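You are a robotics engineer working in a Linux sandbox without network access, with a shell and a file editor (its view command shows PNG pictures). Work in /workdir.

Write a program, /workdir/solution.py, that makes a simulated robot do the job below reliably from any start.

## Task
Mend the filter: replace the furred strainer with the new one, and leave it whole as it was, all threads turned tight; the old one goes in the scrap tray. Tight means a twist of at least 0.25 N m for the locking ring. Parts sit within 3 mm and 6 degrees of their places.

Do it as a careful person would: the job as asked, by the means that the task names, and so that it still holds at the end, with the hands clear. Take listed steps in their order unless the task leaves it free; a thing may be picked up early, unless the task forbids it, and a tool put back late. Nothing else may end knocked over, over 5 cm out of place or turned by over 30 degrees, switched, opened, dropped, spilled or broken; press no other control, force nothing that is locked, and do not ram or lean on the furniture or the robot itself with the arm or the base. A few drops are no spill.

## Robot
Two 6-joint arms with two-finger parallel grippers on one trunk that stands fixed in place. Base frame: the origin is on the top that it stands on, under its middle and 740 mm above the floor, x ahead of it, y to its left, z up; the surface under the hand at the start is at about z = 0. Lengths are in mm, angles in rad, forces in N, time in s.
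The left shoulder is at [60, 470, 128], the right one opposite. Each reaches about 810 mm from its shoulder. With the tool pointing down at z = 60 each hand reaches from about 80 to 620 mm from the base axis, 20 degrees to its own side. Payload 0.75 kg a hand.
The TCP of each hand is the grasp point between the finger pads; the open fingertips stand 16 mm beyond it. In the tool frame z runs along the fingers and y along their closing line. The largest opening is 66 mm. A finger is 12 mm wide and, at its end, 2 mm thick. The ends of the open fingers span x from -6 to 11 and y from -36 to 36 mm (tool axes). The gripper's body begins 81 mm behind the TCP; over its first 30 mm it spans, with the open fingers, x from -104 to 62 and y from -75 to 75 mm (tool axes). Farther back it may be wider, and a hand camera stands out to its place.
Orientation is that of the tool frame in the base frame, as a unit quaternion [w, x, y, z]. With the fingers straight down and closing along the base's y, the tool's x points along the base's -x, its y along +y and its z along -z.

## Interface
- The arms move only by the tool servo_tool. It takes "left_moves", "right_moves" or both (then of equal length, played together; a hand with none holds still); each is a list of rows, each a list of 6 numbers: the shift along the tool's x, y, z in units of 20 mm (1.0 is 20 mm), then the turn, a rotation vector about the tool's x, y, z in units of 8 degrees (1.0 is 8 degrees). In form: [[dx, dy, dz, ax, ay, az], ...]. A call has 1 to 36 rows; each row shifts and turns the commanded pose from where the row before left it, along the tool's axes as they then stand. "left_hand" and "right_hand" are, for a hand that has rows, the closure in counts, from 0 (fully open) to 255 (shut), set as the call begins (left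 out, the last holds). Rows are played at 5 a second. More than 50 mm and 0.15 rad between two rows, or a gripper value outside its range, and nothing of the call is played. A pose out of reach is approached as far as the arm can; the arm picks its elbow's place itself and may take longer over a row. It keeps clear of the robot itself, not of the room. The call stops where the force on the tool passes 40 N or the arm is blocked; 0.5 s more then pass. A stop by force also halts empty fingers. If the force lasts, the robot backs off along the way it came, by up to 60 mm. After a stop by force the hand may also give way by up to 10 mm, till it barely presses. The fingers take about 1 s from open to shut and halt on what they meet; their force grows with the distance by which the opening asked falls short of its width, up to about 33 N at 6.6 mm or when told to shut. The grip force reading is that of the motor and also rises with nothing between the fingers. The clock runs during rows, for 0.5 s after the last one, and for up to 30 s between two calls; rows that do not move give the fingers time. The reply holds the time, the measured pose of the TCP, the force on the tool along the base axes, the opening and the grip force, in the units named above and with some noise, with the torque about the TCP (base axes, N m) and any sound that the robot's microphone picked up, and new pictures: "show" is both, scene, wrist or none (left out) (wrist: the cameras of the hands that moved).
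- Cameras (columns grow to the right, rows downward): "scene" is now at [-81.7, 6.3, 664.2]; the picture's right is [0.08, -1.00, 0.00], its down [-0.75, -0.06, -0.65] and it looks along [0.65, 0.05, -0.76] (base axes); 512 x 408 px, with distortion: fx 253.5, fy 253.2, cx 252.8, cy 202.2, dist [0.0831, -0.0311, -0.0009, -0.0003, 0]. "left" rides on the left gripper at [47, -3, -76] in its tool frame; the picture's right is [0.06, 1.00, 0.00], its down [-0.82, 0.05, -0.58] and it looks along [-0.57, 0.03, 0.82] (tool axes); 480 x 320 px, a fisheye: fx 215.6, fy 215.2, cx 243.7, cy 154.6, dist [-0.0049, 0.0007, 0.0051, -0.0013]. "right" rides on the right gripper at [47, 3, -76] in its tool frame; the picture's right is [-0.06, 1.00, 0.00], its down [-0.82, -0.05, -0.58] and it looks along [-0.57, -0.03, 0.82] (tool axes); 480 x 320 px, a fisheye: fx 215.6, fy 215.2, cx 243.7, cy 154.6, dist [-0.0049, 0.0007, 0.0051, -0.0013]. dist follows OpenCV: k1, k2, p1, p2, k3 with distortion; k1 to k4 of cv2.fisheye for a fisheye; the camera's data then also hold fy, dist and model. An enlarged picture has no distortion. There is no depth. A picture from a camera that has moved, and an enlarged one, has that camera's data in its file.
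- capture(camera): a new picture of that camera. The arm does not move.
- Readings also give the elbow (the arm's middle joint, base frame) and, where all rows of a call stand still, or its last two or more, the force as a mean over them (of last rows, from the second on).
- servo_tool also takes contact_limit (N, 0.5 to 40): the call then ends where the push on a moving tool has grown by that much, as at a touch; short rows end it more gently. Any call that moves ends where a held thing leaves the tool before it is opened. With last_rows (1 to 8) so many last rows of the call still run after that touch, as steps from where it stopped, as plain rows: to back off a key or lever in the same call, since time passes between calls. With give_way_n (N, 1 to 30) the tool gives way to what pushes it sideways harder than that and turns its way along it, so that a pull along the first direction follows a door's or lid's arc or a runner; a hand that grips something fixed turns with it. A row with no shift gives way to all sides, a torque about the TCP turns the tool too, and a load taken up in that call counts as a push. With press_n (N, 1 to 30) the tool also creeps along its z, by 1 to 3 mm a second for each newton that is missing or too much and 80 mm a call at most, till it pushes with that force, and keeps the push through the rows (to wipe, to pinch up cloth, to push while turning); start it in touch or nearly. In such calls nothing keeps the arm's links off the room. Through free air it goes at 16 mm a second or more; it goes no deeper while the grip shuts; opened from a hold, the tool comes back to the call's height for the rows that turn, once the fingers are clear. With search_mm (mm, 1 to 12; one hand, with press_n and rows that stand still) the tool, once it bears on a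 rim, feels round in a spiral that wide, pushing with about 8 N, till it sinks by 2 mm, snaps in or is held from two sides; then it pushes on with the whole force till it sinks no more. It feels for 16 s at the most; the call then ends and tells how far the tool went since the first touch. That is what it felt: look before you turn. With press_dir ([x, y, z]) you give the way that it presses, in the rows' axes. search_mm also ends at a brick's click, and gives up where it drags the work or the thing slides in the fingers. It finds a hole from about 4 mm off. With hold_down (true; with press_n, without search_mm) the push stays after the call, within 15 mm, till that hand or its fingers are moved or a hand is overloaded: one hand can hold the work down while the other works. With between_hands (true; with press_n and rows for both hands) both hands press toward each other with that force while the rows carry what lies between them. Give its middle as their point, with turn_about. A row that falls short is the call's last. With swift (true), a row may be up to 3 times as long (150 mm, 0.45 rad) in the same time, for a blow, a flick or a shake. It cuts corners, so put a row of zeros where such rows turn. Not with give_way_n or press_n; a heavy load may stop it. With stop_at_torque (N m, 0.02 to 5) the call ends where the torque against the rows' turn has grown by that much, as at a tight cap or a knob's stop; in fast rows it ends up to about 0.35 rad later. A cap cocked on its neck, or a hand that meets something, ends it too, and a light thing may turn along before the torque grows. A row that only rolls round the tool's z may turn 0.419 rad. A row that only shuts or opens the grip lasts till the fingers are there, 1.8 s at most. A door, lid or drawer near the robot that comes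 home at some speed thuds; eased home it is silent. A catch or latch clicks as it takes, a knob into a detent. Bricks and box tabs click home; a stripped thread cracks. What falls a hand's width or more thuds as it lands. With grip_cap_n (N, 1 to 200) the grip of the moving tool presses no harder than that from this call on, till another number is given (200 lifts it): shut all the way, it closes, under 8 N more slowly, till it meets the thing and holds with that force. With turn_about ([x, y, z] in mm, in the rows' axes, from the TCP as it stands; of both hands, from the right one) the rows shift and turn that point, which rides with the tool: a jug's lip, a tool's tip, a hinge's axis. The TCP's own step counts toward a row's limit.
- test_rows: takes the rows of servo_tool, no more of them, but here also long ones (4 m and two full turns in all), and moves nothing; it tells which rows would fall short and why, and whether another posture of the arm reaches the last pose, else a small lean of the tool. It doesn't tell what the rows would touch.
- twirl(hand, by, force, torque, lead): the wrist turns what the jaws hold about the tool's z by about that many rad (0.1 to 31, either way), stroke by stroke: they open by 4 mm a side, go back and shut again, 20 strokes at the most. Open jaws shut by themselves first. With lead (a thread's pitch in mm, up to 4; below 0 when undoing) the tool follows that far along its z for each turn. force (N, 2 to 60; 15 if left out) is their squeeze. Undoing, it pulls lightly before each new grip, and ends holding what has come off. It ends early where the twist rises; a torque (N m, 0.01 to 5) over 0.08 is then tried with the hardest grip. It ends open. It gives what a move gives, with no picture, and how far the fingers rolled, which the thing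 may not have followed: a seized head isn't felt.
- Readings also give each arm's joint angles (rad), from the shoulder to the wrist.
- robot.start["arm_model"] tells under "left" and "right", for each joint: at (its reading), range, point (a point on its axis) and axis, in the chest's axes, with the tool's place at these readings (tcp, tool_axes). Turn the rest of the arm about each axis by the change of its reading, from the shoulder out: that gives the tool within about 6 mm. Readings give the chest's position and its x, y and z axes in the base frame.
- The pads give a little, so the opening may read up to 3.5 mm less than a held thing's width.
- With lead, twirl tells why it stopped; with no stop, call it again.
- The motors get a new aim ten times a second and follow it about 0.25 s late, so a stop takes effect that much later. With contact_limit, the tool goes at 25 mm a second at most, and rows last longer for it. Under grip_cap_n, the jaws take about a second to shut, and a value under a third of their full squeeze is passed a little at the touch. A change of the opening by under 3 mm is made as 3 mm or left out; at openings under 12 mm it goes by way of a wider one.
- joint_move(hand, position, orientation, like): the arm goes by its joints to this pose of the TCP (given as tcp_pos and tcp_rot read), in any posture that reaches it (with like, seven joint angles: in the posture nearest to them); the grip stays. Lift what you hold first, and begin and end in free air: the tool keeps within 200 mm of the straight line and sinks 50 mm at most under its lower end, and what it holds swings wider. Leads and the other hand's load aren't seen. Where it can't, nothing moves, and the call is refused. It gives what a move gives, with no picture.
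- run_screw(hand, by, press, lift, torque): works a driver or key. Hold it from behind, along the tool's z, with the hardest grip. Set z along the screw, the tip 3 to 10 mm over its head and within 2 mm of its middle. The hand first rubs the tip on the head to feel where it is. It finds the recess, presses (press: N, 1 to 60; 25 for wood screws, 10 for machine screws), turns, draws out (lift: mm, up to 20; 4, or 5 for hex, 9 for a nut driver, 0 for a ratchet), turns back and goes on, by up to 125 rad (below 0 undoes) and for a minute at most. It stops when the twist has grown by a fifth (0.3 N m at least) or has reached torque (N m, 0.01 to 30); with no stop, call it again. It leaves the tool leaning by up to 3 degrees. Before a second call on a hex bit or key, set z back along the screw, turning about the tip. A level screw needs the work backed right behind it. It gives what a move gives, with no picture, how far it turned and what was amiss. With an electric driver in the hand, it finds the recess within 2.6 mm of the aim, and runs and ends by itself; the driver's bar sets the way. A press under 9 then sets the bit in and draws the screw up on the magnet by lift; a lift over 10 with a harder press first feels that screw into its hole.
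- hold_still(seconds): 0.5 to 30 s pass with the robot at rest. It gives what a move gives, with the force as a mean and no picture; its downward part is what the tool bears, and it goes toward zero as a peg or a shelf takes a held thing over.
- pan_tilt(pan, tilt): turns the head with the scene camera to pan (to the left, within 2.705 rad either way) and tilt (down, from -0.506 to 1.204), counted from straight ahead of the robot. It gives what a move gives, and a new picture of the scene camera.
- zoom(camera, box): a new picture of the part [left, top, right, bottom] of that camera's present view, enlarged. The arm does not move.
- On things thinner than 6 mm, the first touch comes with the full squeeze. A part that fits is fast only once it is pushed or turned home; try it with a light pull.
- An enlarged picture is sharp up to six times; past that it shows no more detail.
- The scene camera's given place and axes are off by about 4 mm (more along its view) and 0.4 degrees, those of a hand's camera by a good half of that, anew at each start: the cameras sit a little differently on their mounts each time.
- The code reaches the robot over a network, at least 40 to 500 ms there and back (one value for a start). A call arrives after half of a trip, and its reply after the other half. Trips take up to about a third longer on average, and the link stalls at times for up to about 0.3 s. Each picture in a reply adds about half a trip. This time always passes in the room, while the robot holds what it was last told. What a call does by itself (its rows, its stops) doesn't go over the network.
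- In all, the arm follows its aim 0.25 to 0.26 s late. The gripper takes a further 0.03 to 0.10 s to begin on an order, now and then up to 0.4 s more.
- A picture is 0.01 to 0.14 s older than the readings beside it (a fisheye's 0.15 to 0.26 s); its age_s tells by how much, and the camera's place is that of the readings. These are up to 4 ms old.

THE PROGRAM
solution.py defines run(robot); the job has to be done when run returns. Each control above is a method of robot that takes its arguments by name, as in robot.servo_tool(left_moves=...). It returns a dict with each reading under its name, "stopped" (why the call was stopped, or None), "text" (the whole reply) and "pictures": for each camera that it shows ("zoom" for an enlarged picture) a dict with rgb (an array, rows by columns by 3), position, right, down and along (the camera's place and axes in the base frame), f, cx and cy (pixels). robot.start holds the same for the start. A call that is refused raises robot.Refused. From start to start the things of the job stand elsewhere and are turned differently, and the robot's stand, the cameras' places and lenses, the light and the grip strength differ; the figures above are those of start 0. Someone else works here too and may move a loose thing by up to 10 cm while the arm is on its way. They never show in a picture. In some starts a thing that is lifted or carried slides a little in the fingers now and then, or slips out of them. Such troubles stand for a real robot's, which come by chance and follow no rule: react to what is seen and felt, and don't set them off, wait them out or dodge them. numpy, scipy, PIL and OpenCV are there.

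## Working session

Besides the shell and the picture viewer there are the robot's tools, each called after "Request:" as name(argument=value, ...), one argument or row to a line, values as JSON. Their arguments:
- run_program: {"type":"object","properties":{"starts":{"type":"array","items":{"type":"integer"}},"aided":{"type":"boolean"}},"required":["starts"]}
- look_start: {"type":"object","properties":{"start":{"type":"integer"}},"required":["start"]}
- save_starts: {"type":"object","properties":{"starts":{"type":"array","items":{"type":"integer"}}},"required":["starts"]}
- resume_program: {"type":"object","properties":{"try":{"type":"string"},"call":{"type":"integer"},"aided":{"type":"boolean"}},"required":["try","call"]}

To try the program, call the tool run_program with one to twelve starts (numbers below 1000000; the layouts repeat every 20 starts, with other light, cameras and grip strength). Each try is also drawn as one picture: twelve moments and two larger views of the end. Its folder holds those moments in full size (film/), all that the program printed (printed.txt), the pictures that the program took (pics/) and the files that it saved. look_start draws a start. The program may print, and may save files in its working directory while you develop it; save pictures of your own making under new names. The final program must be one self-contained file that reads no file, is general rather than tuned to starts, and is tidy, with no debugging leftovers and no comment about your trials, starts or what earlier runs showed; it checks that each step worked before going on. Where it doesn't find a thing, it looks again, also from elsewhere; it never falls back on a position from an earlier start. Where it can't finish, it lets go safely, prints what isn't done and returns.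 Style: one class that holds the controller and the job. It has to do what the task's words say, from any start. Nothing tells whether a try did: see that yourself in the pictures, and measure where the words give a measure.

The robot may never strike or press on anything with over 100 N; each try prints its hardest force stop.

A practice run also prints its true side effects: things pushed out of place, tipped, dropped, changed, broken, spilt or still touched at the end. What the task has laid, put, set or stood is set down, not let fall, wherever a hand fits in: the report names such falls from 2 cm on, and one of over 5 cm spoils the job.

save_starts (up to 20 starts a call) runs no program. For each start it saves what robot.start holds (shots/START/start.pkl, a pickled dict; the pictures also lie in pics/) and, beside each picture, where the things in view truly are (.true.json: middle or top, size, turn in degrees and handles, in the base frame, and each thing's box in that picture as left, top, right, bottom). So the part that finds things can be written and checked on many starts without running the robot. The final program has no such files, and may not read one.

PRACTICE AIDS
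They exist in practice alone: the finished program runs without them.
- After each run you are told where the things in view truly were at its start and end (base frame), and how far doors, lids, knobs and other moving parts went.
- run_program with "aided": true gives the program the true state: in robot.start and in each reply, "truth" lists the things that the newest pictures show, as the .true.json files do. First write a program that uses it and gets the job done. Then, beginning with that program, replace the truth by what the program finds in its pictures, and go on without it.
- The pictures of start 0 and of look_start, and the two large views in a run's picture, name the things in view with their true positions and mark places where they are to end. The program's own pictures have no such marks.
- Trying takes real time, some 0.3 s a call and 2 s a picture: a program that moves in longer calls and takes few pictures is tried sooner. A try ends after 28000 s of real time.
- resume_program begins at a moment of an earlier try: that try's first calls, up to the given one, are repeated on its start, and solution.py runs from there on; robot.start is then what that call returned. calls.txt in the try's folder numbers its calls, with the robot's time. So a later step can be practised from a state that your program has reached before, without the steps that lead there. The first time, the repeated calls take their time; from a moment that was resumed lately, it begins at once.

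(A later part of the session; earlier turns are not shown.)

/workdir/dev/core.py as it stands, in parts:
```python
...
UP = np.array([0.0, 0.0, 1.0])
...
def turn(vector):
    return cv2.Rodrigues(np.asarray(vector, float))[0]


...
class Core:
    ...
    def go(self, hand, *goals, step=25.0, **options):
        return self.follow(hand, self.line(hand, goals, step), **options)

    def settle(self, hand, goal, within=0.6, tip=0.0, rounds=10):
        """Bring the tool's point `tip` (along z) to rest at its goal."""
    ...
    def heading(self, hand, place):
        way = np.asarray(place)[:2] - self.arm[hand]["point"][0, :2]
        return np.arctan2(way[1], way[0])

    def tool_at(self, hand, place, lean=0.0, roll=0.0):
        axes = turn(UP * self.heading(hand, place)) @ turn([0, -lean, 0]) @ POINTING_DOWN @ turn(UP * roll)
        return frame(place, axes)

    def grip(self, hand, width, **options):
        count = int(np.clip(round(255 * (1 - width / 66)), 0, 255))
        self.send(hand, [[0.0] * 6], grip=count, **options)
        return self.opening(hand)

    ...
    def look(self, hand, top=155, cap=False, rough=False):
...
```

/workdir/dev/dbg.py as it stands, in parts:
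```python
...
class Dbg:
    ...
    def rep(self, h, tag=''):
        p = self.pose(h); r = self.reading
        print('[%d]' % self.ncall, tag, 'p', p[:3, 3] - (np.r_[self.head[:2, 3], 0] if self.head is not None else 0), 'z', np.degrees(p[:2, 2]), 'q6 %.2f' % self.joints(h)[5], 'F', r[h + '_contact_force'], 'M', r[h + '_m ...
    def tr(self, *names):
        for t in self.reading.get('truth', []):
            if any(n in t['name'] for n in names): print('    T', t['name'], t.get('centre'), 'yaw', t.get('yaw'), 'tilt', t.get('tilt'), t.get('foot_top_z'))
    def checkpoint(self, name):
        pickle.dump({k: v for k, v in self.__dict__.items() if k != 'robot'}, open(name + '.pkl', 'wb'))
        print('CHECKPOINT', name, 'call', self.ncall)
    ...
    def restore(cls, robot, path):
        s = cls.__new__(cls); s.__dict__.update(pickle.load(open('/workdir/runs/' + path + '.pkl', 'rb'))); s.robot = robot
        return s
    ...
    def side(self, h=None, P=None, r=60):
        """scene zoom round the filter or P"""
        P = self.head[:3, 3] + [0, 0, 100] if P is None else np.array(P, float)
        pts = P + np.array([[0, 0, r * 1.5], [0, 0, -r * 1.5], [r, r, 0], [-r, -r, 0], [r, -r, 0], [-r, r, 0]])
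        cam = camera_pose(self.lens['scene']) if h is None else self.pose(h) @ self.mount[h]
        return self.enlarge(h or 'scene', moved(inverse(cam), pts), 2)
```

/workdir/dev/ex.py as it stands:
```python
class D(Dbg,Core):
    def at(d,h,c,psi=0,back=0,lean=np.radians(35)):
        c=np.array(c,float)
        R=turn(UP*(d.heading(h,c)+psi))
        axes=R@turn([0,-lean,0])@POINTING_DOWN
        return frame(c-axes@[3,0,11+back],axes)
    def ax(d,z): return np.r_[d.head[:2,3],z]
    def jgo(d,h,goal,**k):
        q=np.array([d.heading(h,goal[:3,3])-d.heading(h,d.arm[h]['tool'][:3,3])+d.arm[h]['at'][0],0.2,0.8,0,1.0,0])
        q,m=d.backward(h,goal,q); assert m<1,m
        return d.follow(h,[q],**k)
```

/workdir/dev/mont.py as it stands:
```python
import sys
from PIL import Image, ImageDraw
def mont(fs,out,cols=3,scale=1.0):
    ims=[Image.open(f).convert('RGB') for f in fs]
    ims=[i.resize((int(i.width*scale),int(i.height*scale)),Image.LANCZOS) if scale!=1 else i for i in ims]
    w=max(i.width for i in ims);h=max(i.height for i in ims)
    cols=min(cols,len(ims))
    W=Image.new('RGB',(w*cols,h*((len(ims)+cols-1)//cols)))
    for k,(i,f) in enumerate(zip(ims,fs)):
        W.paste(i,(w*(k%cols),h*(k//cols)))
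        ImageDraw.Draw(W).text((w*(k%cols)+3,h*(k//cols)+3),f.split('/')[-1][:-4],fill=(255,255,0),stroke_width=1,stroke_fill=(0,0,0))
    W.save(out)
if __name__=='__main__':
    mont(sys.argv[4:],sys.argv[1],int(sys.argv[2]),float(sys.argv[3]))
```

View /tmp/a.png

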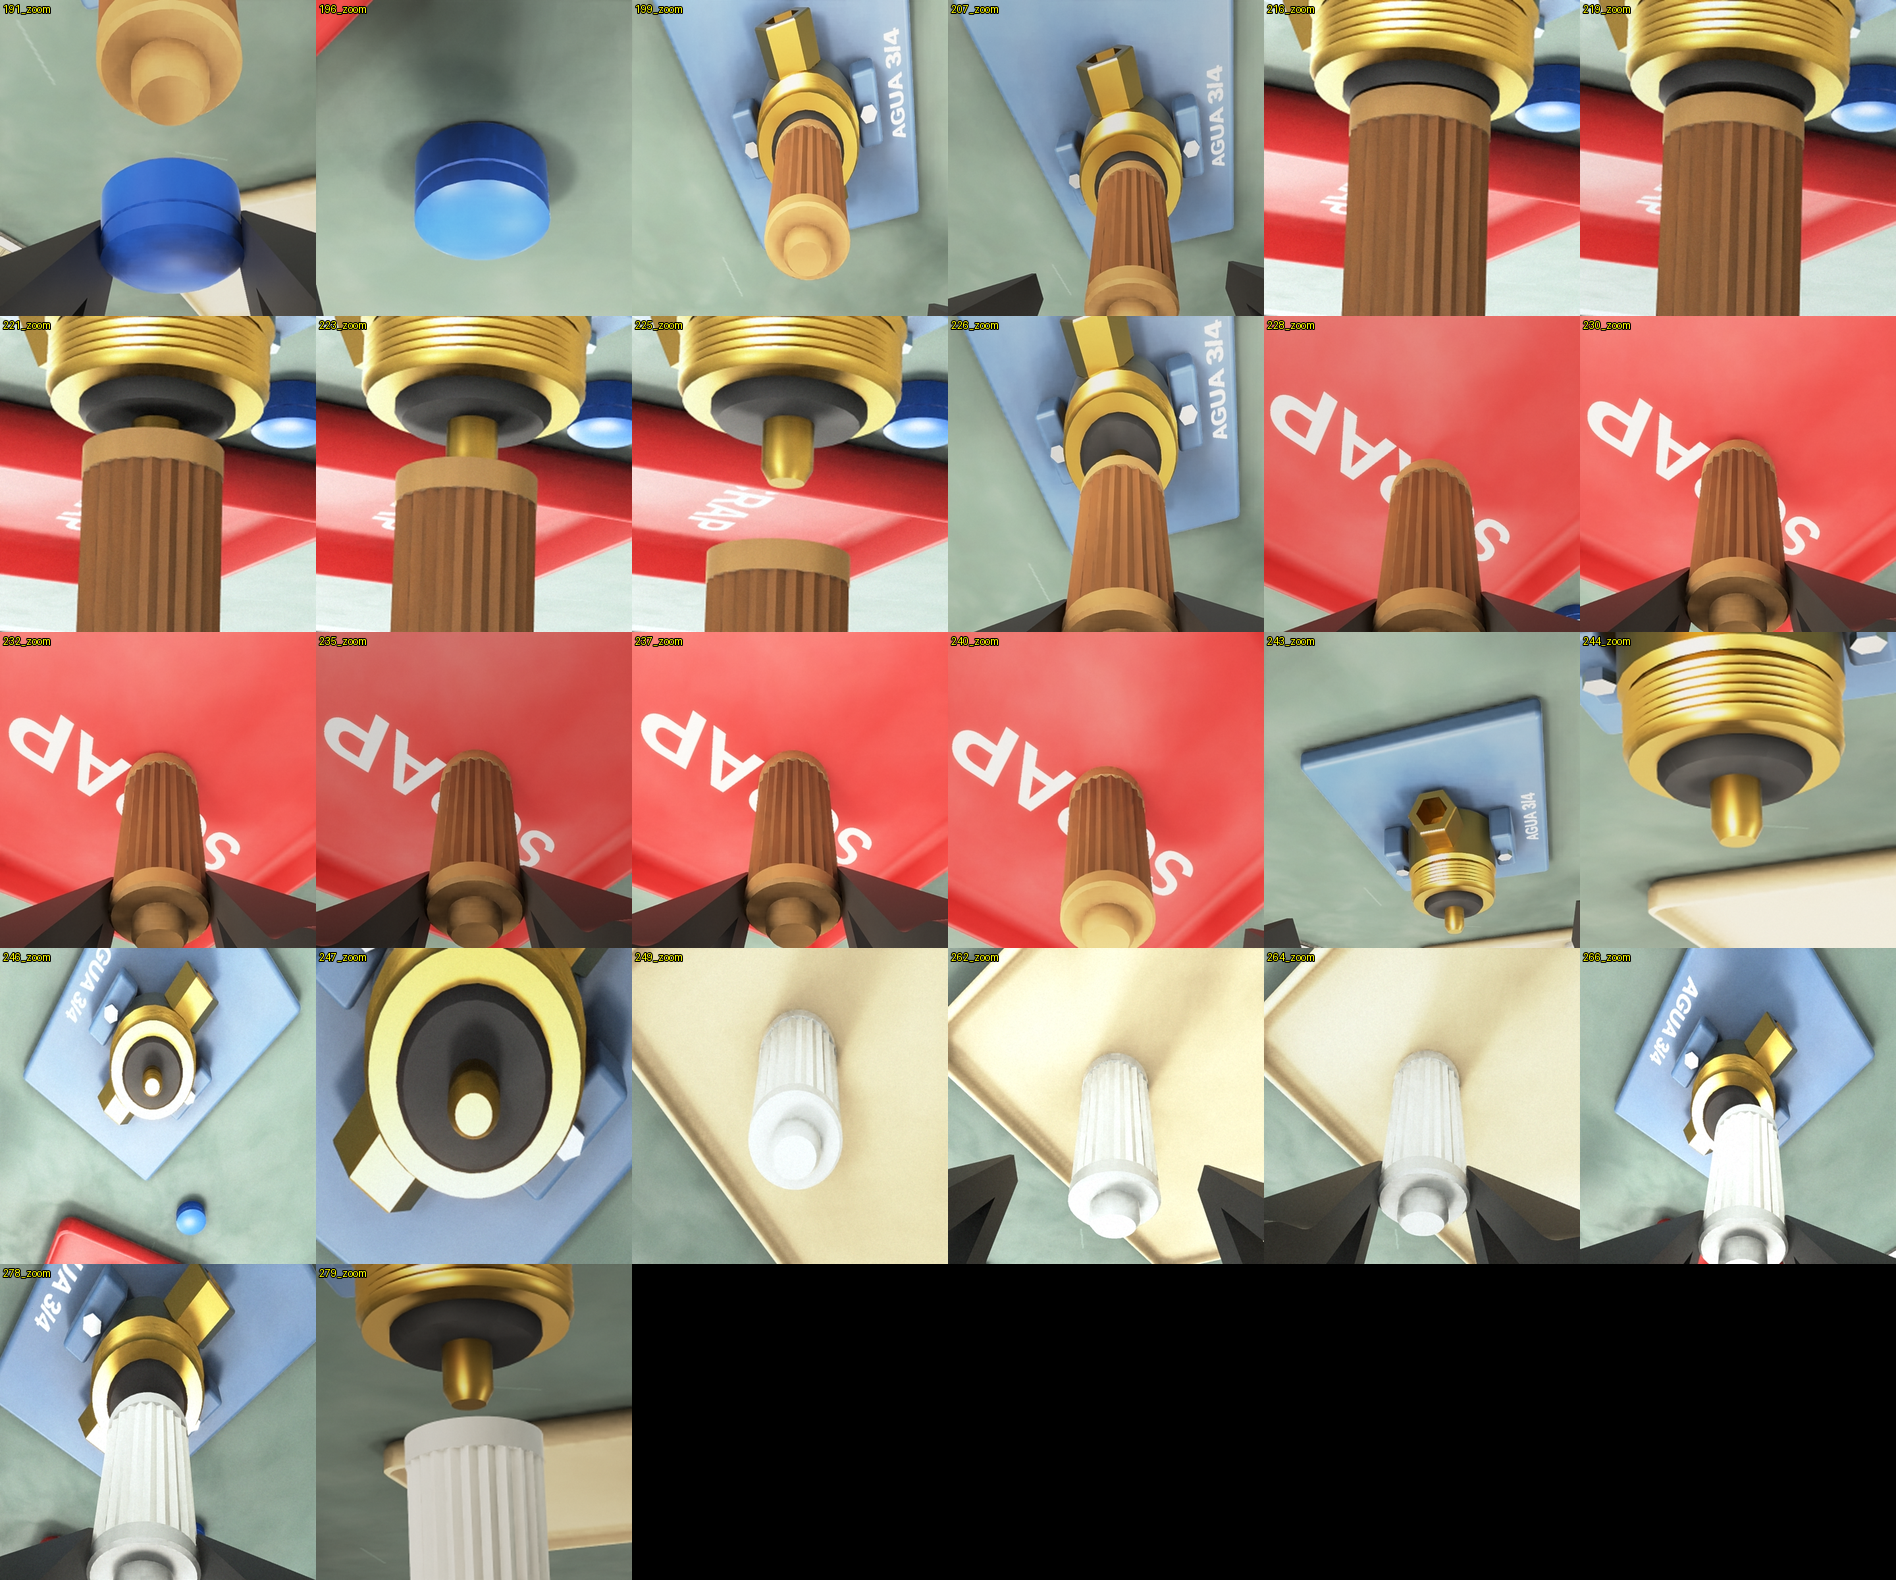

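```bash
cd /workdir && cat > dev/e11.py <<'E'
def run(robot):
    d=D.restore(robot,'012_start6/newover'); h='left'; L=np.radians(20)
    for z in (135,131,127,123,119,116,113):
        d.go(h,d.at(h,d.ax(z),lean=L),free=False,step=3); d.rep(h,z); d.tr('head','new')
        if z in(131,123,116,113): d.side('right',d.ax(65),r=18)
    d.grip(h,66); d.go(h,d.at(h,d.ax(118),back=50,lean=L)); d.look(h,top=140); d.tr('head','new')
    c=d.ax(0); u=turn(UP*d.heading(h,c))[:,0]
    d.go(h,d.at(h,d.ax(200),back=50,lean=L)); d.jgo(h,d.tool_at(h,c-150*u+UP*150,.8)); d.look(h,top=140)
    d.checkpoint('newon')
    h='right'
    spot=np.array([359,-107,0.])
    d.jgo(h,d.at(h,spot+UP*170,lean=L)); d.go(h,d.at(h,spot+UP*40,lean=L)); d.side(h,spot,r=20)
    g=d.at(h,spot+UP*10,lean=L); d.go(h,g,step=5); d.settle(h,g,1,rounds=3); d.side(h,spot,r=20); d.rep(h)
    d.grip(h,0); d.rep(h,'shut'); d.side(h,spot,r=20); d.tr('cap')
    d.go(h,d.at(h,spot+UP*165,lean=L),d.at(h,d.ax(165),lean=L)); d.look(h,top=160); d.settle(h,d.at(h,d.ax(152),lean=L),.6); d.tr('cap','new'); d.side('left',d.ax(135),r=15);d.side(h,d.ax(135),r=20)
    d.checkpoint('capover')
    for z in (147,144,141,138,135,132):
        d.go(h,d.at(h,d.ax(z),lean=L),free=False,step=3); d.rep(h,z); d.side('left',d.ax(135),r=15); d.tr('cap','new')
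    d.grip(h,66); d.go(h,d.at(h,d.ax(138),back=50,lean=L)); d.look(h,cap=True,top=140); d.tr('cap','new')
    d.checkpoint('capon')
    spot=np.array([131,-128,0.])
    d.go(h,d.at(h,d.ax(200),lean=L),d.at(h,spot+UP*200,lean=L),d.at(h,spot+UP*120,lean=L));d.side(h,spot+UP*40,r=45)
    g=d.at(h,spot+UP*80,lean=L); d.go(h,g,step=8); d.settle(h,g,1,rounds=3); d.side(h,spot+UP*40,r=45); d.rep(h)
    d.grip(h,0); d.rep(h,'shut'); d.tr('bowl','ring')
    d.go(h,d.at(h,spot+UP*245,lean=L),d.at(h,d.ax(245),lean=L)); d.look(h,top=250);d.settle(h,d.at(h,d.ax(238),lean=L),.6);d.tr('bowl','ring'); d.side('left',d.ax(145),r=30);d.side(h,d.ax(170),r=45)
    d.checkpoint('bowlover')
E
cat dev/core.py dev/dbg.py dev/ex.py dev/e11.py > solution.py
```

```text
(no output)
```

Request:
resume_program(
  try="012_start6",
  call=238,
  aided=true,
)

```text
start 6: the program ran to its end; ended at 409 s after 65 calls; force stops 0; side effects: wf bowl is still touched; picture: runs/013_start6/film.png
truly, at the start (base frame, mm): inlet filter head middle [272.0, -14.0, 36.0], turned -104.0 degrees; new strainer middle [252.0, 274.0, 43.0], turned -99.0 degrees; centring cap middle [272.0, -14.0, 136.0], turned -104.0 degrees; filter bowl middle [272.0, -14.0, 103.0], turned -104.0 degrees; locking ring middle [272.0, -14.0, 54.0], turned -104.0 degrees; furred strainer middle [272.0, -14.0, 97.0], turned -104.0 degrees; scrap top [337.0, -236.0, 4.0], turned -90.0 degrees; scrap tray middle [337.0, -236.0, 13.0], turned -90.0 degrees; cartridge tray middle [320.0, 319.0, 7.0], turned -99.0 degrees; filter leaflet middle [610.0, 48.0, 133.0], turned -90.0 degrees
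truly, at the end (base frame, mm): inlet filter head middle [271.0, -14.0, 36.0], turned -103.0 degrees; new strainer middle [271.0, -14.0, 97.0], turned -119.0 degrees; centring cap middle [271.0, -14.0, 136.0], turned -102.0 degrees; filter bowl middle [272.0, -11.0, 209.0], turned -102.0 degrees; locking ring middle [271.0, -10.0, 161.0], turned 51.0 degrees; furred strainer middle [338.0, -232.0, 43.0], turned -128.0 degrees; scrap top [337.0, -236.0, 4.0], turned -90.0 degrees; cartridge tray middle [320.0, 319.0, 7.0], turned -99.0 degrees; scrap tray middle [337.0, -236.0, 13.0], turned -90.0 degrees; filter leaflet middle [610.0, 48.0, 133.0], turned -90.0 degrees
 yaw -119.0 tilt 0 [58.0, 136.0]
    T centring cap [270.0, -15.0, 144.0] yaw -103.0 tilt 1 [136.0, 152.0]
[278] 144 p [ -1.27  -0.93 156.15] z [ 8.14 18.12] q6 -0.00 F [0.1, 0.7, 1.6] M [-0.01, 0.04, 0.03] op 24.5 33.1
    T new strainer [270.0, -15.0, 97.0] yaw -119.0 tilt 2 [58.0, 137.0]
    T centring cap [269.0, -16.0, 140.0] yaw -102.0 tilt 0 [133.0, 148.0]
[280] 141 p [ -0.17   0.45 153.91] z [ 8.34 18.22] q6 -0.00 F [0.4, 0.2, 0.8] M [-0.07, 0.01, 0.04] op 24.5 33.1
    T new strainer [270.0, -14.0, 97.0] yaw -119.0 tilt 0 [58.0, 136.0]
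    T centring cap [270.0, -15.0, 138.0] yaw -102.0 tilt 1 [130.0, 146.0]
[282] 138 p [  0.44   1.09 151.58] z [ 8.49 18.32] q6 -0.00 F [0.7, 0.0, 4.2] M [-0.15, 0.01, -0.01] op 24.5 33.3
    T new strainer [270.0, -14.0, 97.0] yaw -119.0 tilt 0 [58.0, 136.0]
    T centring cap [271.0, -14.0, 136.0] yaw -102.0 tilt 1 [128.0, 143.0]
[284] 135 p [  0.64   2.41 151.33] z [ 8.64 18.7 ] q6 -0.00 F [1.2, 0.6, 9.2] M [-0.23, 0.06, 0.06] op 24.5 32.9
    T new strainer [271.0, -14.0, 97.0] yaw -118.0 tilt 1 [58.0, 136.0]
    T centring cap [271.0, -13.0, 136.0] yaw -102.0 tilt 1 [128.0, 143.0]
[286] 132 p [  0.99   2.44 151.29] z [ 8.65 19.14] q6 -0.00 F [-0.5, 1.6, 10.2] M [-0.04, 0.02, -0.01] op 24.5 33.0
    T new strainer [271.0, -13.0, 97.0] yaw -119.0 tilt 1 [58.0, 136.0]
    T centring cap [272.0, -13.0, 136.0] yaw -102.0 tilt 1 [128.0, 143.0]
[290] look right [ 0.08 -0.27 -0.64  0.2   0.25  0.03] 70 1.0 dbg/290_21.jpg
    T new strainer [271.0, -14.0, 97.0] yaw -119.0 tilt 0 [58.0, 136.0]
    T centring cap [271.0, -14.0, 136.0] yaw -102.0 tilt 0 [128.0, 143.0]
CHECKPOINT capon call 290
[295] settle 2 [0.17 0.75 1.02] 0.58 
[296]  p [-141.37 -115.67   90.34] z [ 4.53 19.14] q6 0.02 F [0.1, 0.6, 2.3] M [-0.05, 0.02, -0.05] op 65.7 0.1
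[297] shut p [-141.27 -115.88   89.86] z [ 4.52 19.06] q6 0.03 F [-0.2, -0.1, 3.6] M [0.02, -0.07, -0.03] op 38.4 32.5
    T centring cap [271.0, -14.0, 136.0] yaw -102.0 tilt 0 [128.0, 143.0]
    T filter bowl [132.0, -128.0, 49.0] yaw -89.0 tilt 1 [0.0, 99.0]
    T locking ring [131.0, -129.0, 10.0] yaw 64.0 tilt 0 [0.0, 19.0]
[299] look right [ 0.2   0.81  0.25 -0.21  0.04  0.09] 30 0.91 dbg/299_22.jpg
[301] settle 2 [0.38 0.1  0.23] 0.24 
    T centring cap [271.0, -14.0, 136.0] yaw -102.0 tilt 0 [128.0, 143.0]
    T filter bowl [272.0, -11.0, 209.0] yaw -102.0 tilt 1 [160.0, 259.0]
    T locking ring [271.0, -10.0, 161.0] yaw 51.0 tilt 1 [151.0, 171.0]
CHECKPOINT bowlover call 303
```

```bash
cd /workdir && head -52 runs/013_start6/printed.txt; python3 dev/mont.py /tmp/a.png 7 0.55 runs/013_start6/pics/*.png
```

```text
[239] 135 p [ -2.96   2.39 146.22] z [  7.62 -17.53] q6 0.01 F [2.6, -6.2, 0.5] M [0.03, -0.03, 0.05] op 28.7 32.9
    T inlet filter head [271.0, -14.0, 36.0] yaw -103.0 tilt 0 [0.0, 71.0]
    T new strainer [268.0, -12.0, 112.0] yaw -119.0 tilt 1 [73.0, 152.0]
[240] 131 p [ -2.54   1.58 143.14] z [  7.81 -17.95] q6 0.01 F [-0.4, -0.8, 2.2] M [0.01, 0.01, 0.04] op 28.7 33.0
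    T inlet filter head [271.0, -14.0, 36.0] yaw -103.0 tilt 0 [0.0, 71.0]
    T new strainer [268.0, -13.0, 109.0] yaw -119.0 tilt 0 [70.0, 149.0]
[242] 127 p [ -1.53   1.2  141.46] z [  7.99 -18.13] q6 0.01 F [0.2, -1.2, 2.5] M [0.05, -0.02, 0.04] op 28.7 33.2
    T inlet filter head [271.0, -14.0, 36.0] yaw -103.0 tilt 0 [0.0, 71.0]
    T new strainer [269.0, -14.0, 108.0] yaw -119.0 tilt 0 [68.0, 147.0]
[243] 123 p [ -1.01   1.27 135.95] z [  7.98 -18.03] q6 0.01 F [0.9, -0.8, 1.9] M [-0.03, -0.02, 0.01] op 28.7 33.2
    T inlet filter head [271.0, -14.0, 36.0] yaw -103.0 tilt 0 [0.0, 71.0]
    T new strainer [270.0, -14.0, 102.0] yaw -119.0 tilt 1 [63.0, 141.0]
[245] 119 p [ -1.18   1.76 132.35] z [  7.99 -18.11] q6 0.01 F [0.8, -1.2, 1.7] M [-0.03, -0.04, 0.07] op 28.7 33.1
    T inlet filter head [271.0, -14.0, 36.0] yaw -103.0 tilt 0 [0.0, 71.0]
    T new strainer [270.0, -13.0, 98.0] yaw -119.0 tilt 1 [59.0, 138.0]
[246] 116 p [ -1.08   1.68 131.05] z [  7.98 -18.07] q6 0.01 F [0.1, 0.2, 3.6] M [0.22, 0.08, 0.03] op 28.7 32.9
    T inlet filter head [271.0, -14.0, 36.0] yaw -103.0 tilt 0 [0.0, 71.0]
    T new strainer [270.0, -14.0, 97.0] yaw -119.0 tilt 1 [58.0, 137.0]
[248] 113 p [ -0.28   0.69 130.79] z [  8.16 -18.62] q6 0.01 F [-1.2, -0.3, 11.7] M [0.25, -0.02, 0.08] op 28.7 33.2
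    T inlet filter head [271.0, -14.0, 36.0] yaw -103.0 tilt 0 [0.0, 71.0]
    T new strainer [270.0, -14.0, 97.0] yaw -119.0 tilt 0 [58.0, 136.0]
[252] look left [ 0.39 -0.4  -0.51 -0.01  0.05 -0.01] 58 1.0 dbg/252_18.jpg
    T inlet filter head [271.0, -14.0, 36.0] yaw -103.0 tilt 0 [0.0, 71.0]
    T new strainer [270.0, -14.0, 97.0] yaw -119.0 tilt 0 [58.0, 136.0]
[255] look left [ 0.04  1.75  1.8  -0.28  0.31 -0.45] 74 0.99 dbg/255_19.jpg
CHECKPOINT newon call 255
[259] settle 0 [-0.67  0.56  0.01] 0.16 
[260]  p [ 87.07 -94.29  21.35] z [12.52 15.23] q6 -0.00 F [1.1, 0.7, 1.8] M [-0.03, 0.1, -0.05] op 65.9 0.0
[261] shut p [ 86.87 -94.18  20.93] z [12.52 15.25] q6 -0.01 F [0.4, -0.3, 4.7] M [-0.13, 0.06, -0.05] op 24.5 33.3
    T centring cap [358.0, -106.0, 8.0] yaw -117.0 tilt 0 [0.0, 15.0]
[264] look right [-0.53  1.84  2.2  -0.11  0.08  0.5 ] 38 1.0 dbg/264_20.jpg
[273] settle 9 [-0.16  0.45  0.38] 0.42 
    T new strainer [270.0, -14.0, 97.0] yaw -119.0 tilt 0 [58.0, 136.0]
    T centring cap [270.0, -16.0, 147.0] yaw -103.0 tilt 1 [140.0, 155.0]
CHECKPOINT capover call 275
[276] 147 p [  0.05  -0.08 159.64] z [ 8.51 18.34] q6 0.00 F [0.6, 0.0, 2.1] M [-0.08, 0.03, 0.06] op 24.5 33.4
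    T new strainer [270.0, -14.0, 97.0] yaw -119.0 tilt 0 [58.0, 136.0]
    T centring cap [270.0, -15.0, 144.0] yaw -103.0 tilt 1 [136.0, 152.0]
[278] 144 p [ -1.27  -0.93 156.15] z [ 8.14 18.12] q6 -0.00 F [0.1, 0.7, 1.6] M [-0.01, 0.04, 0.03] op 24.5 33.1
    T new strainer [270.0, -15.0, 97.0] yaw -119.0 tilt 2 [58.0, 137.0]
    T centring cap [269.0, -16.0, 140.0] yaw -102.0 tilt 0 [133.0, 148.0]
[280] 141 p [ -0.17   0.45 153.91] z [ 8.34 18.22] q6 -0.00 F [0.4, 0.2, 0.8] M [-0.07, 0.01, 0.04] op 24.5 33.1
    T new strainer [270.0, -14.0, 97.0] yaw -119.0 tilt 0 [58.0, 136.0]
    T centring cap [270.0, -15.0, 138.0] yaw -102.0 tilt 1 [130.0, 146.0]
[282] 138 p [  0.44   1.09 151.58] z [ 8.49 18.32] q6 -0.00 F [0.7, 0.0, 4.2] M [-0.15, 0.01, -0.01] op 24.5 33.3
    T new strainer [270.0, -14.0, 97.0] yaw -119.0 tilt 0 [58.0, 136.0]
    T centring cap [271.0, -14.0, 136.0] yaw -102.0 tilt 1 [128.0, 143.0]
[284] 135 p [  0.64   2.41 151.33] z [ 8.64 18.7 ] q6 -0.00 F [1.2, 0.6, 9.2] M [-0.23, 0.06, 0.06] op 24.5 32.9
    T new strainer [271.0, -14.0, 97.0] yaw -118.0 tilt 1 [58.0, 136.0]
    T centring cap [271.0, -13.0, 136.0] yaw -102.0 tilt 1 [128.0, 143.0]
[286] 132 p [  0.99   2.44 151.29] z [ 8.65 19.14] q6 -0.00 F [-0.5, 1.6, 10.2] M [-0.04, 0.02, -0.01] op 24.5 33.0
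    T new strainer [271.0, -13.0, 97.0] yaw -119.0 tilt 1 [58.0, 136.0]
```

View /tmp/a.png

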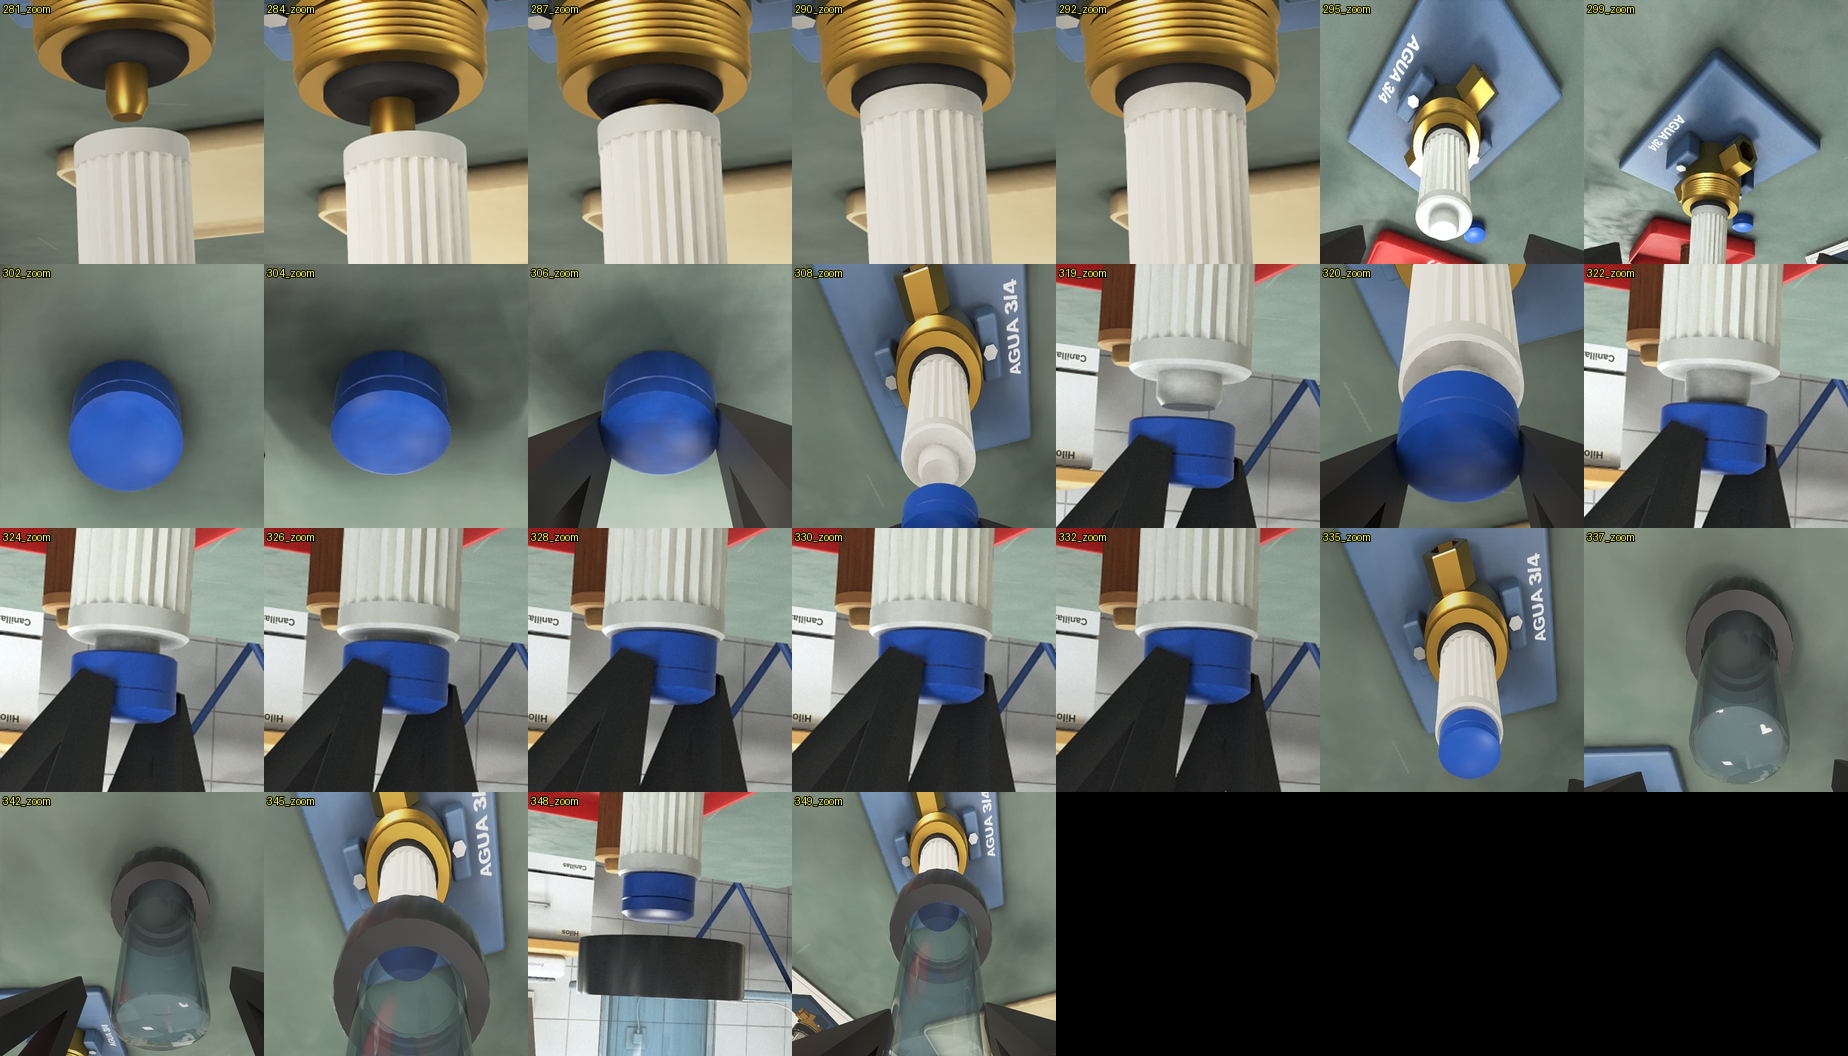

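```bash
cd /workdir && cat > dev/e12.py <<'E'
def run(robot):
    d=D.restore(robot,'013_start6/bowlover'); h='right'; L=np.radians(20)
    for z in (222,215,205,195,180,160,146,141,137,133,130):
        d.go(h,d.at(h,d.ax(z),lean=L),free=False,step=5); d.rep(h,z); d.tr('bowl','ring','cap')
        if z in(215,205,195,141,137,133,130): d.side('left',d.ax(z-78),r=25)
    d.grip(h,66); d.go(h,d.at(h,d.ax(135),back=30,lean=L)); d.look(h,cap=True); d.tr('bowl','ring','cap')
    d.checkpoint('bowlon')
    z=64
    d.go(h,d.at(h,d.ax(100),back=20),d.at(h,d.ax(z)))
    d.go(h,*[d.at(h,d.ax(z),p) for p in np.linspace(0,.9,10)])
    for k in range(9):
        if k: d.go(h,*[d.at(h,d.ax(z),p) for p in np.linspace(-.9,.9,20)])
        d.settle(h,d.at(h,d.ax(z),.9),1.5)
        d.grip(h,0); d.rep(h,'shut')
        d.go(h,*[d.at(h,d.ax(z-1+.5*(p-.9)),p) for p in np.linspace(.9,-.9,20)],free=False); d.rep(h,'turned')
        d.grip(h,66); d.side('left',d.ax(55),r=25); d.tr('ring','head','bowl')
        z=d.truth['locking ring']['centre'][2]+3
        d.checkpoint('t%d'%k)
E
cat dev/core.py dev/dbg.py dev/ex.py dev/e12.py > solution.py
```

```text
(no output)
```

Request:
resume_program(
  try="013_start6",
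  call=303,
  aided=true,
)

```text
start 6: the program ran to its end; ended at 568 s after 78 calls; force stops 0; side effects: none; picture: runs/014_start6/film.png
truly, at the start (base frame, mm): inlet filter head middle [272.0, -14.0, 36.0], turned -104.0 degrees; new strainer middle [252.0, 274.0, 43.0], turned -99.0 degrees; centring cap middle [272.0, -14.0, 136.0], turned -104.0 degrees; filter bowl middle [272.0, -14.0, 103.0], turned -104.0 degrees; locking ring middle [272.0, -14.0, 54.0], turned -104.0 degrees; furred strainer middle [272.0, -14.0, 97.0], turned -104.0 degrees; scrap top [337.0, -236.0, 4.0], turned -90.0 degrees; scrap tray middle [337.0, -236.0, 13.0], turned -90.0 degrees; cartridge tray middle [320.0, 319.0, 7.0], turned -99.0 degrees; filter leaflet middle [610.0, 48.0, 133.0], turned -90.0 degrees
truly, at the end (base frame, mm): inlet filter head middle [269.0, -17.0, 36.0], turned -103.0 degrees; new strainer middle [269.0, -16.0, 97.0], turned -126.0 degrees; centring cap middle [269.0, -17.0, 136.0], turned -108.0 degrees; filter bowl middle [269.0, -17.0, 103.0], turned -102.0 degrees; locking ring middle [269.0, -17.0, 55.0], turned -123.0 degrees; furred strainer middle [338.0, -232.0, 43.0], turned -128.0 degrees; scrap top [337.0, -236.0, 4.0], turned -90.0 degrees; scrap tray middle [337.0, -236.0, 13.0], turned -90.0 degrees; cartridge tray middle [320.0, 319.0, 7.0], turned -99.0 degrees; filter leaflet middle [610.0, 48.0, 133.0], turned -90.0 degrees
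.0, 143.0]
    T filter bowl [269.0, -17.0, 103.0] yaw -101.0 tilt 0 [54.0, 152.0]
    T locking ring [269.0, -16.0, 58.0] yaw -72.0 tilt 0 [48.0, 67.0]
CHECKPOINT t4 call 359
[361] settle 1 [0.02 0.58 0.25] 0.29 
[362] shut p [ 0.16 -3.14 71.18] z [-15.36  28.74] q6 -1.51 F [-3.5, -6.2, 2.7] M [0.12, 0.05, -0.14] op 56.2 32.9
[363] turned p [-2.89 -2.21 70.59] z [31.76  7.33] q6 1.51 F [-0.6, -5.7, 1.1] M [0.75, 0.28, 0.1] op 56.2 32.9
    T inlet filter head [269.0, -17.0, 36.0] yaw -103.0 tilt 0 [0.0, 71.0]
    T centring cap [269.0, -17.0, 136.0] yaw -108.0 tilt 0 [128.0, 143.0]
    T filter bowl [269.0, -17.0, 103.0] yaw -102.0 tilt 0 [54.0, 152.0]
    T locking ring [269.0, -17.0, 57.0] yaw -177.0 tilt 0 [48.0, 67.0]
CHECKPOINT t5 call 365
[366] settle 0 [-0.06  0.45  0.12] 0.44 
[367] shut p [ 0.01 -4.05 70.94] z [-15.42  29.04] q6 -1.52 F [-3.6, -4.0, 3.6] M [-0.13, 0.07, 0.01] op 57.0 33.0
[368] turned p [-3.28 -2.48 70.13] z [31.83  7.41] q6 1.51 F [-1.2, -7.0, 1.6] M [0.16, 0.15, 0.09] op 57.0 32.4
    T inlet filter head [269.0, -17.0, 36.0] yaw -103.0 tilt 0 [0.0, 71.0]
    T centring cap [269.0, -17.0, 136.0] yaw -108.0 tilt 0 [128.0, 143.0]
    T filter bowl [269.0, -17.0, 103.0] yaw -102.0 tilt 0 [54.0, 152.0]
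    T locking ring [269.0, -17.0, 56.0] yaw 79.0 tilt 0 [47.0, 66.0]
CHECKPOINT t6 call 370
[371] settle 0 [ 0.87 -0.06  0.15] 0.34 
[372] shut p [-0.1  -3.57 69.39] z [-14.87  29.16] q6 -1.51 F [-4.5, -4.4, 2.2] M [0.24, 0.13, 0.03] op 56.2 33.0
[373] turned p [-2.74 -2.16 68.66] z [32.13  7.38] q6 1.53 F [-2.4, -8.6, 2.2] M [0.5, 0.33, 0.08] op 56.2 32.6
    T inlet filter head [269.0, -17.0, 36.0] yaw -103.0 tilt 0 [0.0, 71.0]
    T centring cap [269.0, -17.0, 136.0] yaw -108.0 tilt 0 [128.0, 143.0]
    T filter bowl [269.0, -17.0, 103.0] yaw -102.0 tilt 0 [54.0, 152.0]
    T locking ring [269.0, -17.0, 56.0] yaw -19.0 tilt 0 [46.0, 65.0]
CHECKPOINT t7 call 375
[377] settle 1 [-0.77 -0.22 -0.33] 0.41 
[378] shut p [-0.1  -3.88 70.1 ] z [-15.02  29.11] q6 -1.52 F [2.1, 3.4, 0.7] M [-0.31, 0.34, 0.1] op 57.0 33.1
[379] turned p [-3.47 -2.29 69.21] z [32.19  7.21] q6 1.52 F [-2.4, -7.9, 3.4] M [0.53, 0.13, 0.11] op 57.0 33.0
    T inlet filter head [269.0, -17.0, 36.0] yaw -103.0 tilt 0 [0.0, 71.0]
    T centring cap [269.0, -17.0, 136.0] yaw -108.0 tilt 0 [128.0, 143.0]
    T filter bowl [269.0, -17.0, 103.0] yaw -102.0 tilt 0 [54.0, 152.0]
    T locking ring [269.0, -17.0, 55.0] yaw -123.0 tilt 0 [46.0, 65.0]
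CHECKPOINT t8 call 381
```

```bash
cd /workdir && grep -v "centring" runs/014_start6/printed.txt | head -75; python3 dev/mont.py /tmp/a.png 6 0.55 runs/014_start6/pics/*.png
```

```text
[304] 222 p [  0.04  -1.6  232.96] z [ 8.55 18.11] q6 -0.00 F [1.6, 6.0, 1.1] M [-0.12, 0.01, 0.01] op 38.4 33.0
    T filter bowl [272.0, -11.0, 193.0] yaw -102.0 tilt 1 [144.0, 243.0]
    T locking ring [272.0, -10.0, 145.0] yaw 51.0 tilt 1 [135.0, 155.0]
[305] 215 p [ -0.07  -1.05 223.18] z [ 8.1  17.86] q6 -0.00 F [-0.2, -0.5, 0.5] M [0.01, -0.01, 0.01] op 38.4 32.3
    T filter bowl [272.0, -11.0, 184.0] yaw -102.0 tilt 1 [134.0, 233.0]
    T locking ring [271.0, -10.0, 135.0] yaw 51.0 tilt 1 [125.0, 145.0]
[307] 205 p [  1.04   0.92 216.3 ] z [ 8.37 18.4 ] q6 -0.00 F [1.8, 3.7, 8.4] M [-0.25, 0.08, -0.05] op 38.4 32.4
    T filter bowl [273.0, -10.0, 177.0] yaw -103.0 tilt 2 [127.0, 227.0]
    T locking ring [272.0, -10.0, 128.0] yaw 50.0 tilt 2 [117.0, 139.0]
[309] 195 p [  2.28   2.44 214.49] z [ 8.98 19.42] q6 -0.00 F [1.3, 2.2, 11.4] M [-0.25, 0.02, -0.01] op 38.4 33.0
    T filter bowl [274.0, -10.0, 175.0] yaw -103.0 tilt 5 [124.0, 227.0]
    T locking ring [272.0, -13.0, 127.0] yaw 50.0 tilt 5 [115.0, 139.0]
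[311] 180 p [  1.37   0.38 193.45] z [ 8.88 18.76] q6 0.00 F [0.5, 2.1, 3.2] M [0.13, -0.09, 0.03] op 38.4 32.6
    T filter bowl [272.0, -14.0, 154.0] yaw -103.0 tilt 8 [102.0, 207.0]
    T locking ring [270.0, -19.0, 106.0] yaw 50.0 tilt 8 [92.0, 120.0]
[312] 160 p [  0.73   0.63 171.5 ] z [ 8.74 18.7 ] q6 0.00 F [0.8, 1.8, 1.0] M [0.15, -0.04, 0.03] op 38.4 32.8
    T filter bowl [272.0, -13.0, 132.0] yaw -103.0 tilt 6 [81.0, 184.0]
    T locking ring [270.0, -16.0, 84.0] yaw 50.0 tilt 6 [71.0, 97.0]
[313] 146 p [  0.13   0.64 158.05] z [ 8.61 18.51] q6 0.00 F [0.6, 2.1, 2.0] M [0.19, -0.04, -0.06] op 38.4 32.8
    T filter bowl [271.0, -12.0, 119.0] yaw -103.0 tilt 6 [67.0, 171.0]
    T locking ring [269.0, -16.0, 71.0] yaw 50.0 tilt 6 [58.0, 84.0]
[314] 141 p [ -0.39  -0.53 153.06] z [ 8.57 18.42] q6 0.00 F [0.9, 2.8, 1.0] M [0.17, -0.06, -0.03] op 38.4 33.1
    T filter bowl [271.0, -13.0, 114.0] yaw -103.0 tilt 5 [63.0, 165.0]
    T locking ring [269.0, -16.0, 66.0] yaw 50.0 tilt 5 [53.0, 78.0]
[316] 137 p [ -0.19  -0.21 150.45] z [ 8.51 18.28] q6 0.00 F [-0.5, -2.1, -0.1] M [-0.03, 0.04, -0.05] op 38.4 32.7
    T filter bowl [271.0, -13.0, 111.0] yaw -103.0 tilt 5 [60.0, 163.0]
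    T locking ring [270.0, -16.0, 64.0] yaw 50.0 tilt 3 [53.0, 75.0]
[318] 133 p [ -0.43  -0.76 143.81] z [ 8.44 18.53] q6 -0.00 F [-0.9, -0.6, 1.8] M [0.09, -0.11, -0.04] op 38.4 32.6
    T filter bowl [271.0, -13.0, 105.0] yaw -103.0 tilt 3 [55.0, 155.0]
    T locking ring [271.0, -14.0, 61.0] yaw 86.0 tilt 0 [51.0, 70.0]
[320] 130 p [ -0.03  -0.29 143.11] z [ 8.32 18.26] q6 -0.00 F [-1.9, -3.5, 0.3] M [0.13, 0.01, 0.01] op 38.4 32.7
    T filter bowl [272.0, -13.0, 104.0] yaw -103.0 tilt 3 [54.0, 155.0]
    T locking ring [271.0, -14.0, 61.0] yaw 86.0 tilt 0 [51.0, 70.0]
[324] look right [ 0.17 -0.6  -0.21 -0.02  0.07 -0.08] 65 0.97 dbg/324_23.jpg
    T filter bowl [271.0, -15.0, 103.0] yaw -102.0 tilt 0 [54.0, 152.0]
    T locking ring [271.0, -14.0, 61.0] yaw 86.0 tilt 0 [51.0, 70.0]
CHECKPOINT bowlon call 324
[329] settle 3 [-1.22 -0.46 -0.41] 0.56 
[330] shut p [ 2.44 -3.38 73.97] z [-14.96  29.2 ] q6 -1.52 F [1.9, -2.0, 7.3] M [-0.22, -0.01, 0.08] op 56.2 32.7
[331] turned p [-4.33 -1.14 73.35] z [32.11  7.84] q6 1.50 F [-0.4, -5.8, 2.4] M [0.36, -0.16, 0.11] op 56.2 33.2
    T inlet filter head [270.0, -15.0, 36.0] yaw -103.0 tilt 0 [0.0, 71.0]
    T filter bowl [270.0, -15.0, 103.0] yaw -102.0 tilt 0 [54.0, 152.0]
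    T locking ring [270.0, -15.0, 60.0] yaw -17.0 tilt 0 [50.0, 69.0]
CHECKPOINT t0 call 333
[335] settle 1 [0.29 0.   1.16] 0.26 
[336] shut p [ 1.44 -3.17 73.47] z [-14.97  29.17] q6 -1.52 F [-3.9, -5.5, 2.1] M [0.14, 0.02, -0.05] op 57.2 33.0
[337] turned p [-4.2  -1.5  72.62] z [31.82  7.46] q6 1.50 F [-0.9, -3.3, 3.3] M [0.32, 0.2, 0.11] op 57.2 33.5
    T inlet filter head [270.0, -15.0, 36.0] yaw -102.0 tilt 0 [0.0, 71.0]
    T filter bowl [270.0, -16.0, 103.0] yaw -101.0 tilt 0 [54.0, 152.0]
    T locking ring [270.0, -15.0, 59.0] yaw -120.0 tilt 0 [50.0, 69.0]
CHECKPOINT t1 call 339
[340] settle 0 [0.51 0.87 1.63] 0.32 
[341] shut p [ 1.31 -4.06 71.33] z [-15.31  29.13] q6 -1.52 F [-2.2, -2.4, 0.2] M [0.12, -0.24, -0.13] op 56.2 32.8
[342] turned p [-4.26 -2.07 70.71] z [31.71  7.71] q6 1.51 F [-0.3, -4.7, 2.0] M [0.48, 0.21, 0.16] op 56.2 33.0
    T inlet filter head [269.0, -16.0, 36.0] yaw -102.0 tilt 0 [0.0, 71.0]
    T filter bowl [269.0, -16.0, 103.0] yaw -101.0 tilt 0 [54.0, 152.0]
    T locking ring [269.0, -16.0, 59.0] yaw 138.0 tilt 0 [49.0, 68.0]
CHECKPOINT t2 call 344
[349] settle 4 [ 0.11  0.08 -0.27] 0.54 
[350] shut p [ 0.03 -2.85 73.41] z [-15.4   29.19] q6 -1.52 F [-2.3, -5.2, 2.8] M [-0.16, 0.2, -0.02] op 56.8 32.8
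[351] turned p [-2.77 -1.7  72.55] z [32.04  7.47] q6 1.51 F [-0.4, -5.8, 3.9] M [0.37, 0.17, 0.1] op 56.8 32.9
    T inlet filter head [269.0, -16.0, 36.0] yaw -102.0 tilt 0 [0.0, 71.0]
    T filter bowl [269.0, -16.0, 103.0] yaw -101.0 tilt 0 [54.0, 152.0]
    T locking ring [269.0, -16.0, 58.0] yaw 32.0 tilt 0 [49.0, 68.0]
CHECKPOINT t3 call 353
[355] settle 1 [ 0.56 -0.86 -0.29] 0.67 
[356] shut p [ 0.1  -2.83 71.63] z [-15.34  29.24] q6 -1.53 F [-4.6, -4.3, 2.9] M [0.01, -0.04, -0.1] op 56.8 32.7
[357] turned p [-2.65 -1.79 71.09] z [32.22  7.44] q6 1.53 F [-2.0, -5.5, 2.8] M [0.59, 0.25, 0.11] op 56.8 32.7
    T inlet filter head [269.0, -16.0, 36.0] yaw -102.0 tilt 0 [0.0, 71.0]
    T filter bowl [269.0, -17.0, 103.0] yaw -101.0 tilt 0 [54.0, 152.0]
    T locking ring [269.0, -16.0, 58.0] yaw -72.0 tilt 0 [48.0, 67.0]
CHECKPOINT t4 call 359
[361] settle 1 [0.02 0.58 0.25] 0.29 
[362] shut p [ 0.16 -3.14 71.18] z [-15.36  28.74] q6 -1.51 F [-3.5, -6.2, 2.7] M [0.12, 0.05, -0.14] op 56.2 32.9
[363] turned p [-2.89 -2.21 70.59] z [31.76  7.33] q6 1.51 F [-0.6, -5.7, 1.1] M [0.75, 0.28, 0.1] op 56.2 32.9
```

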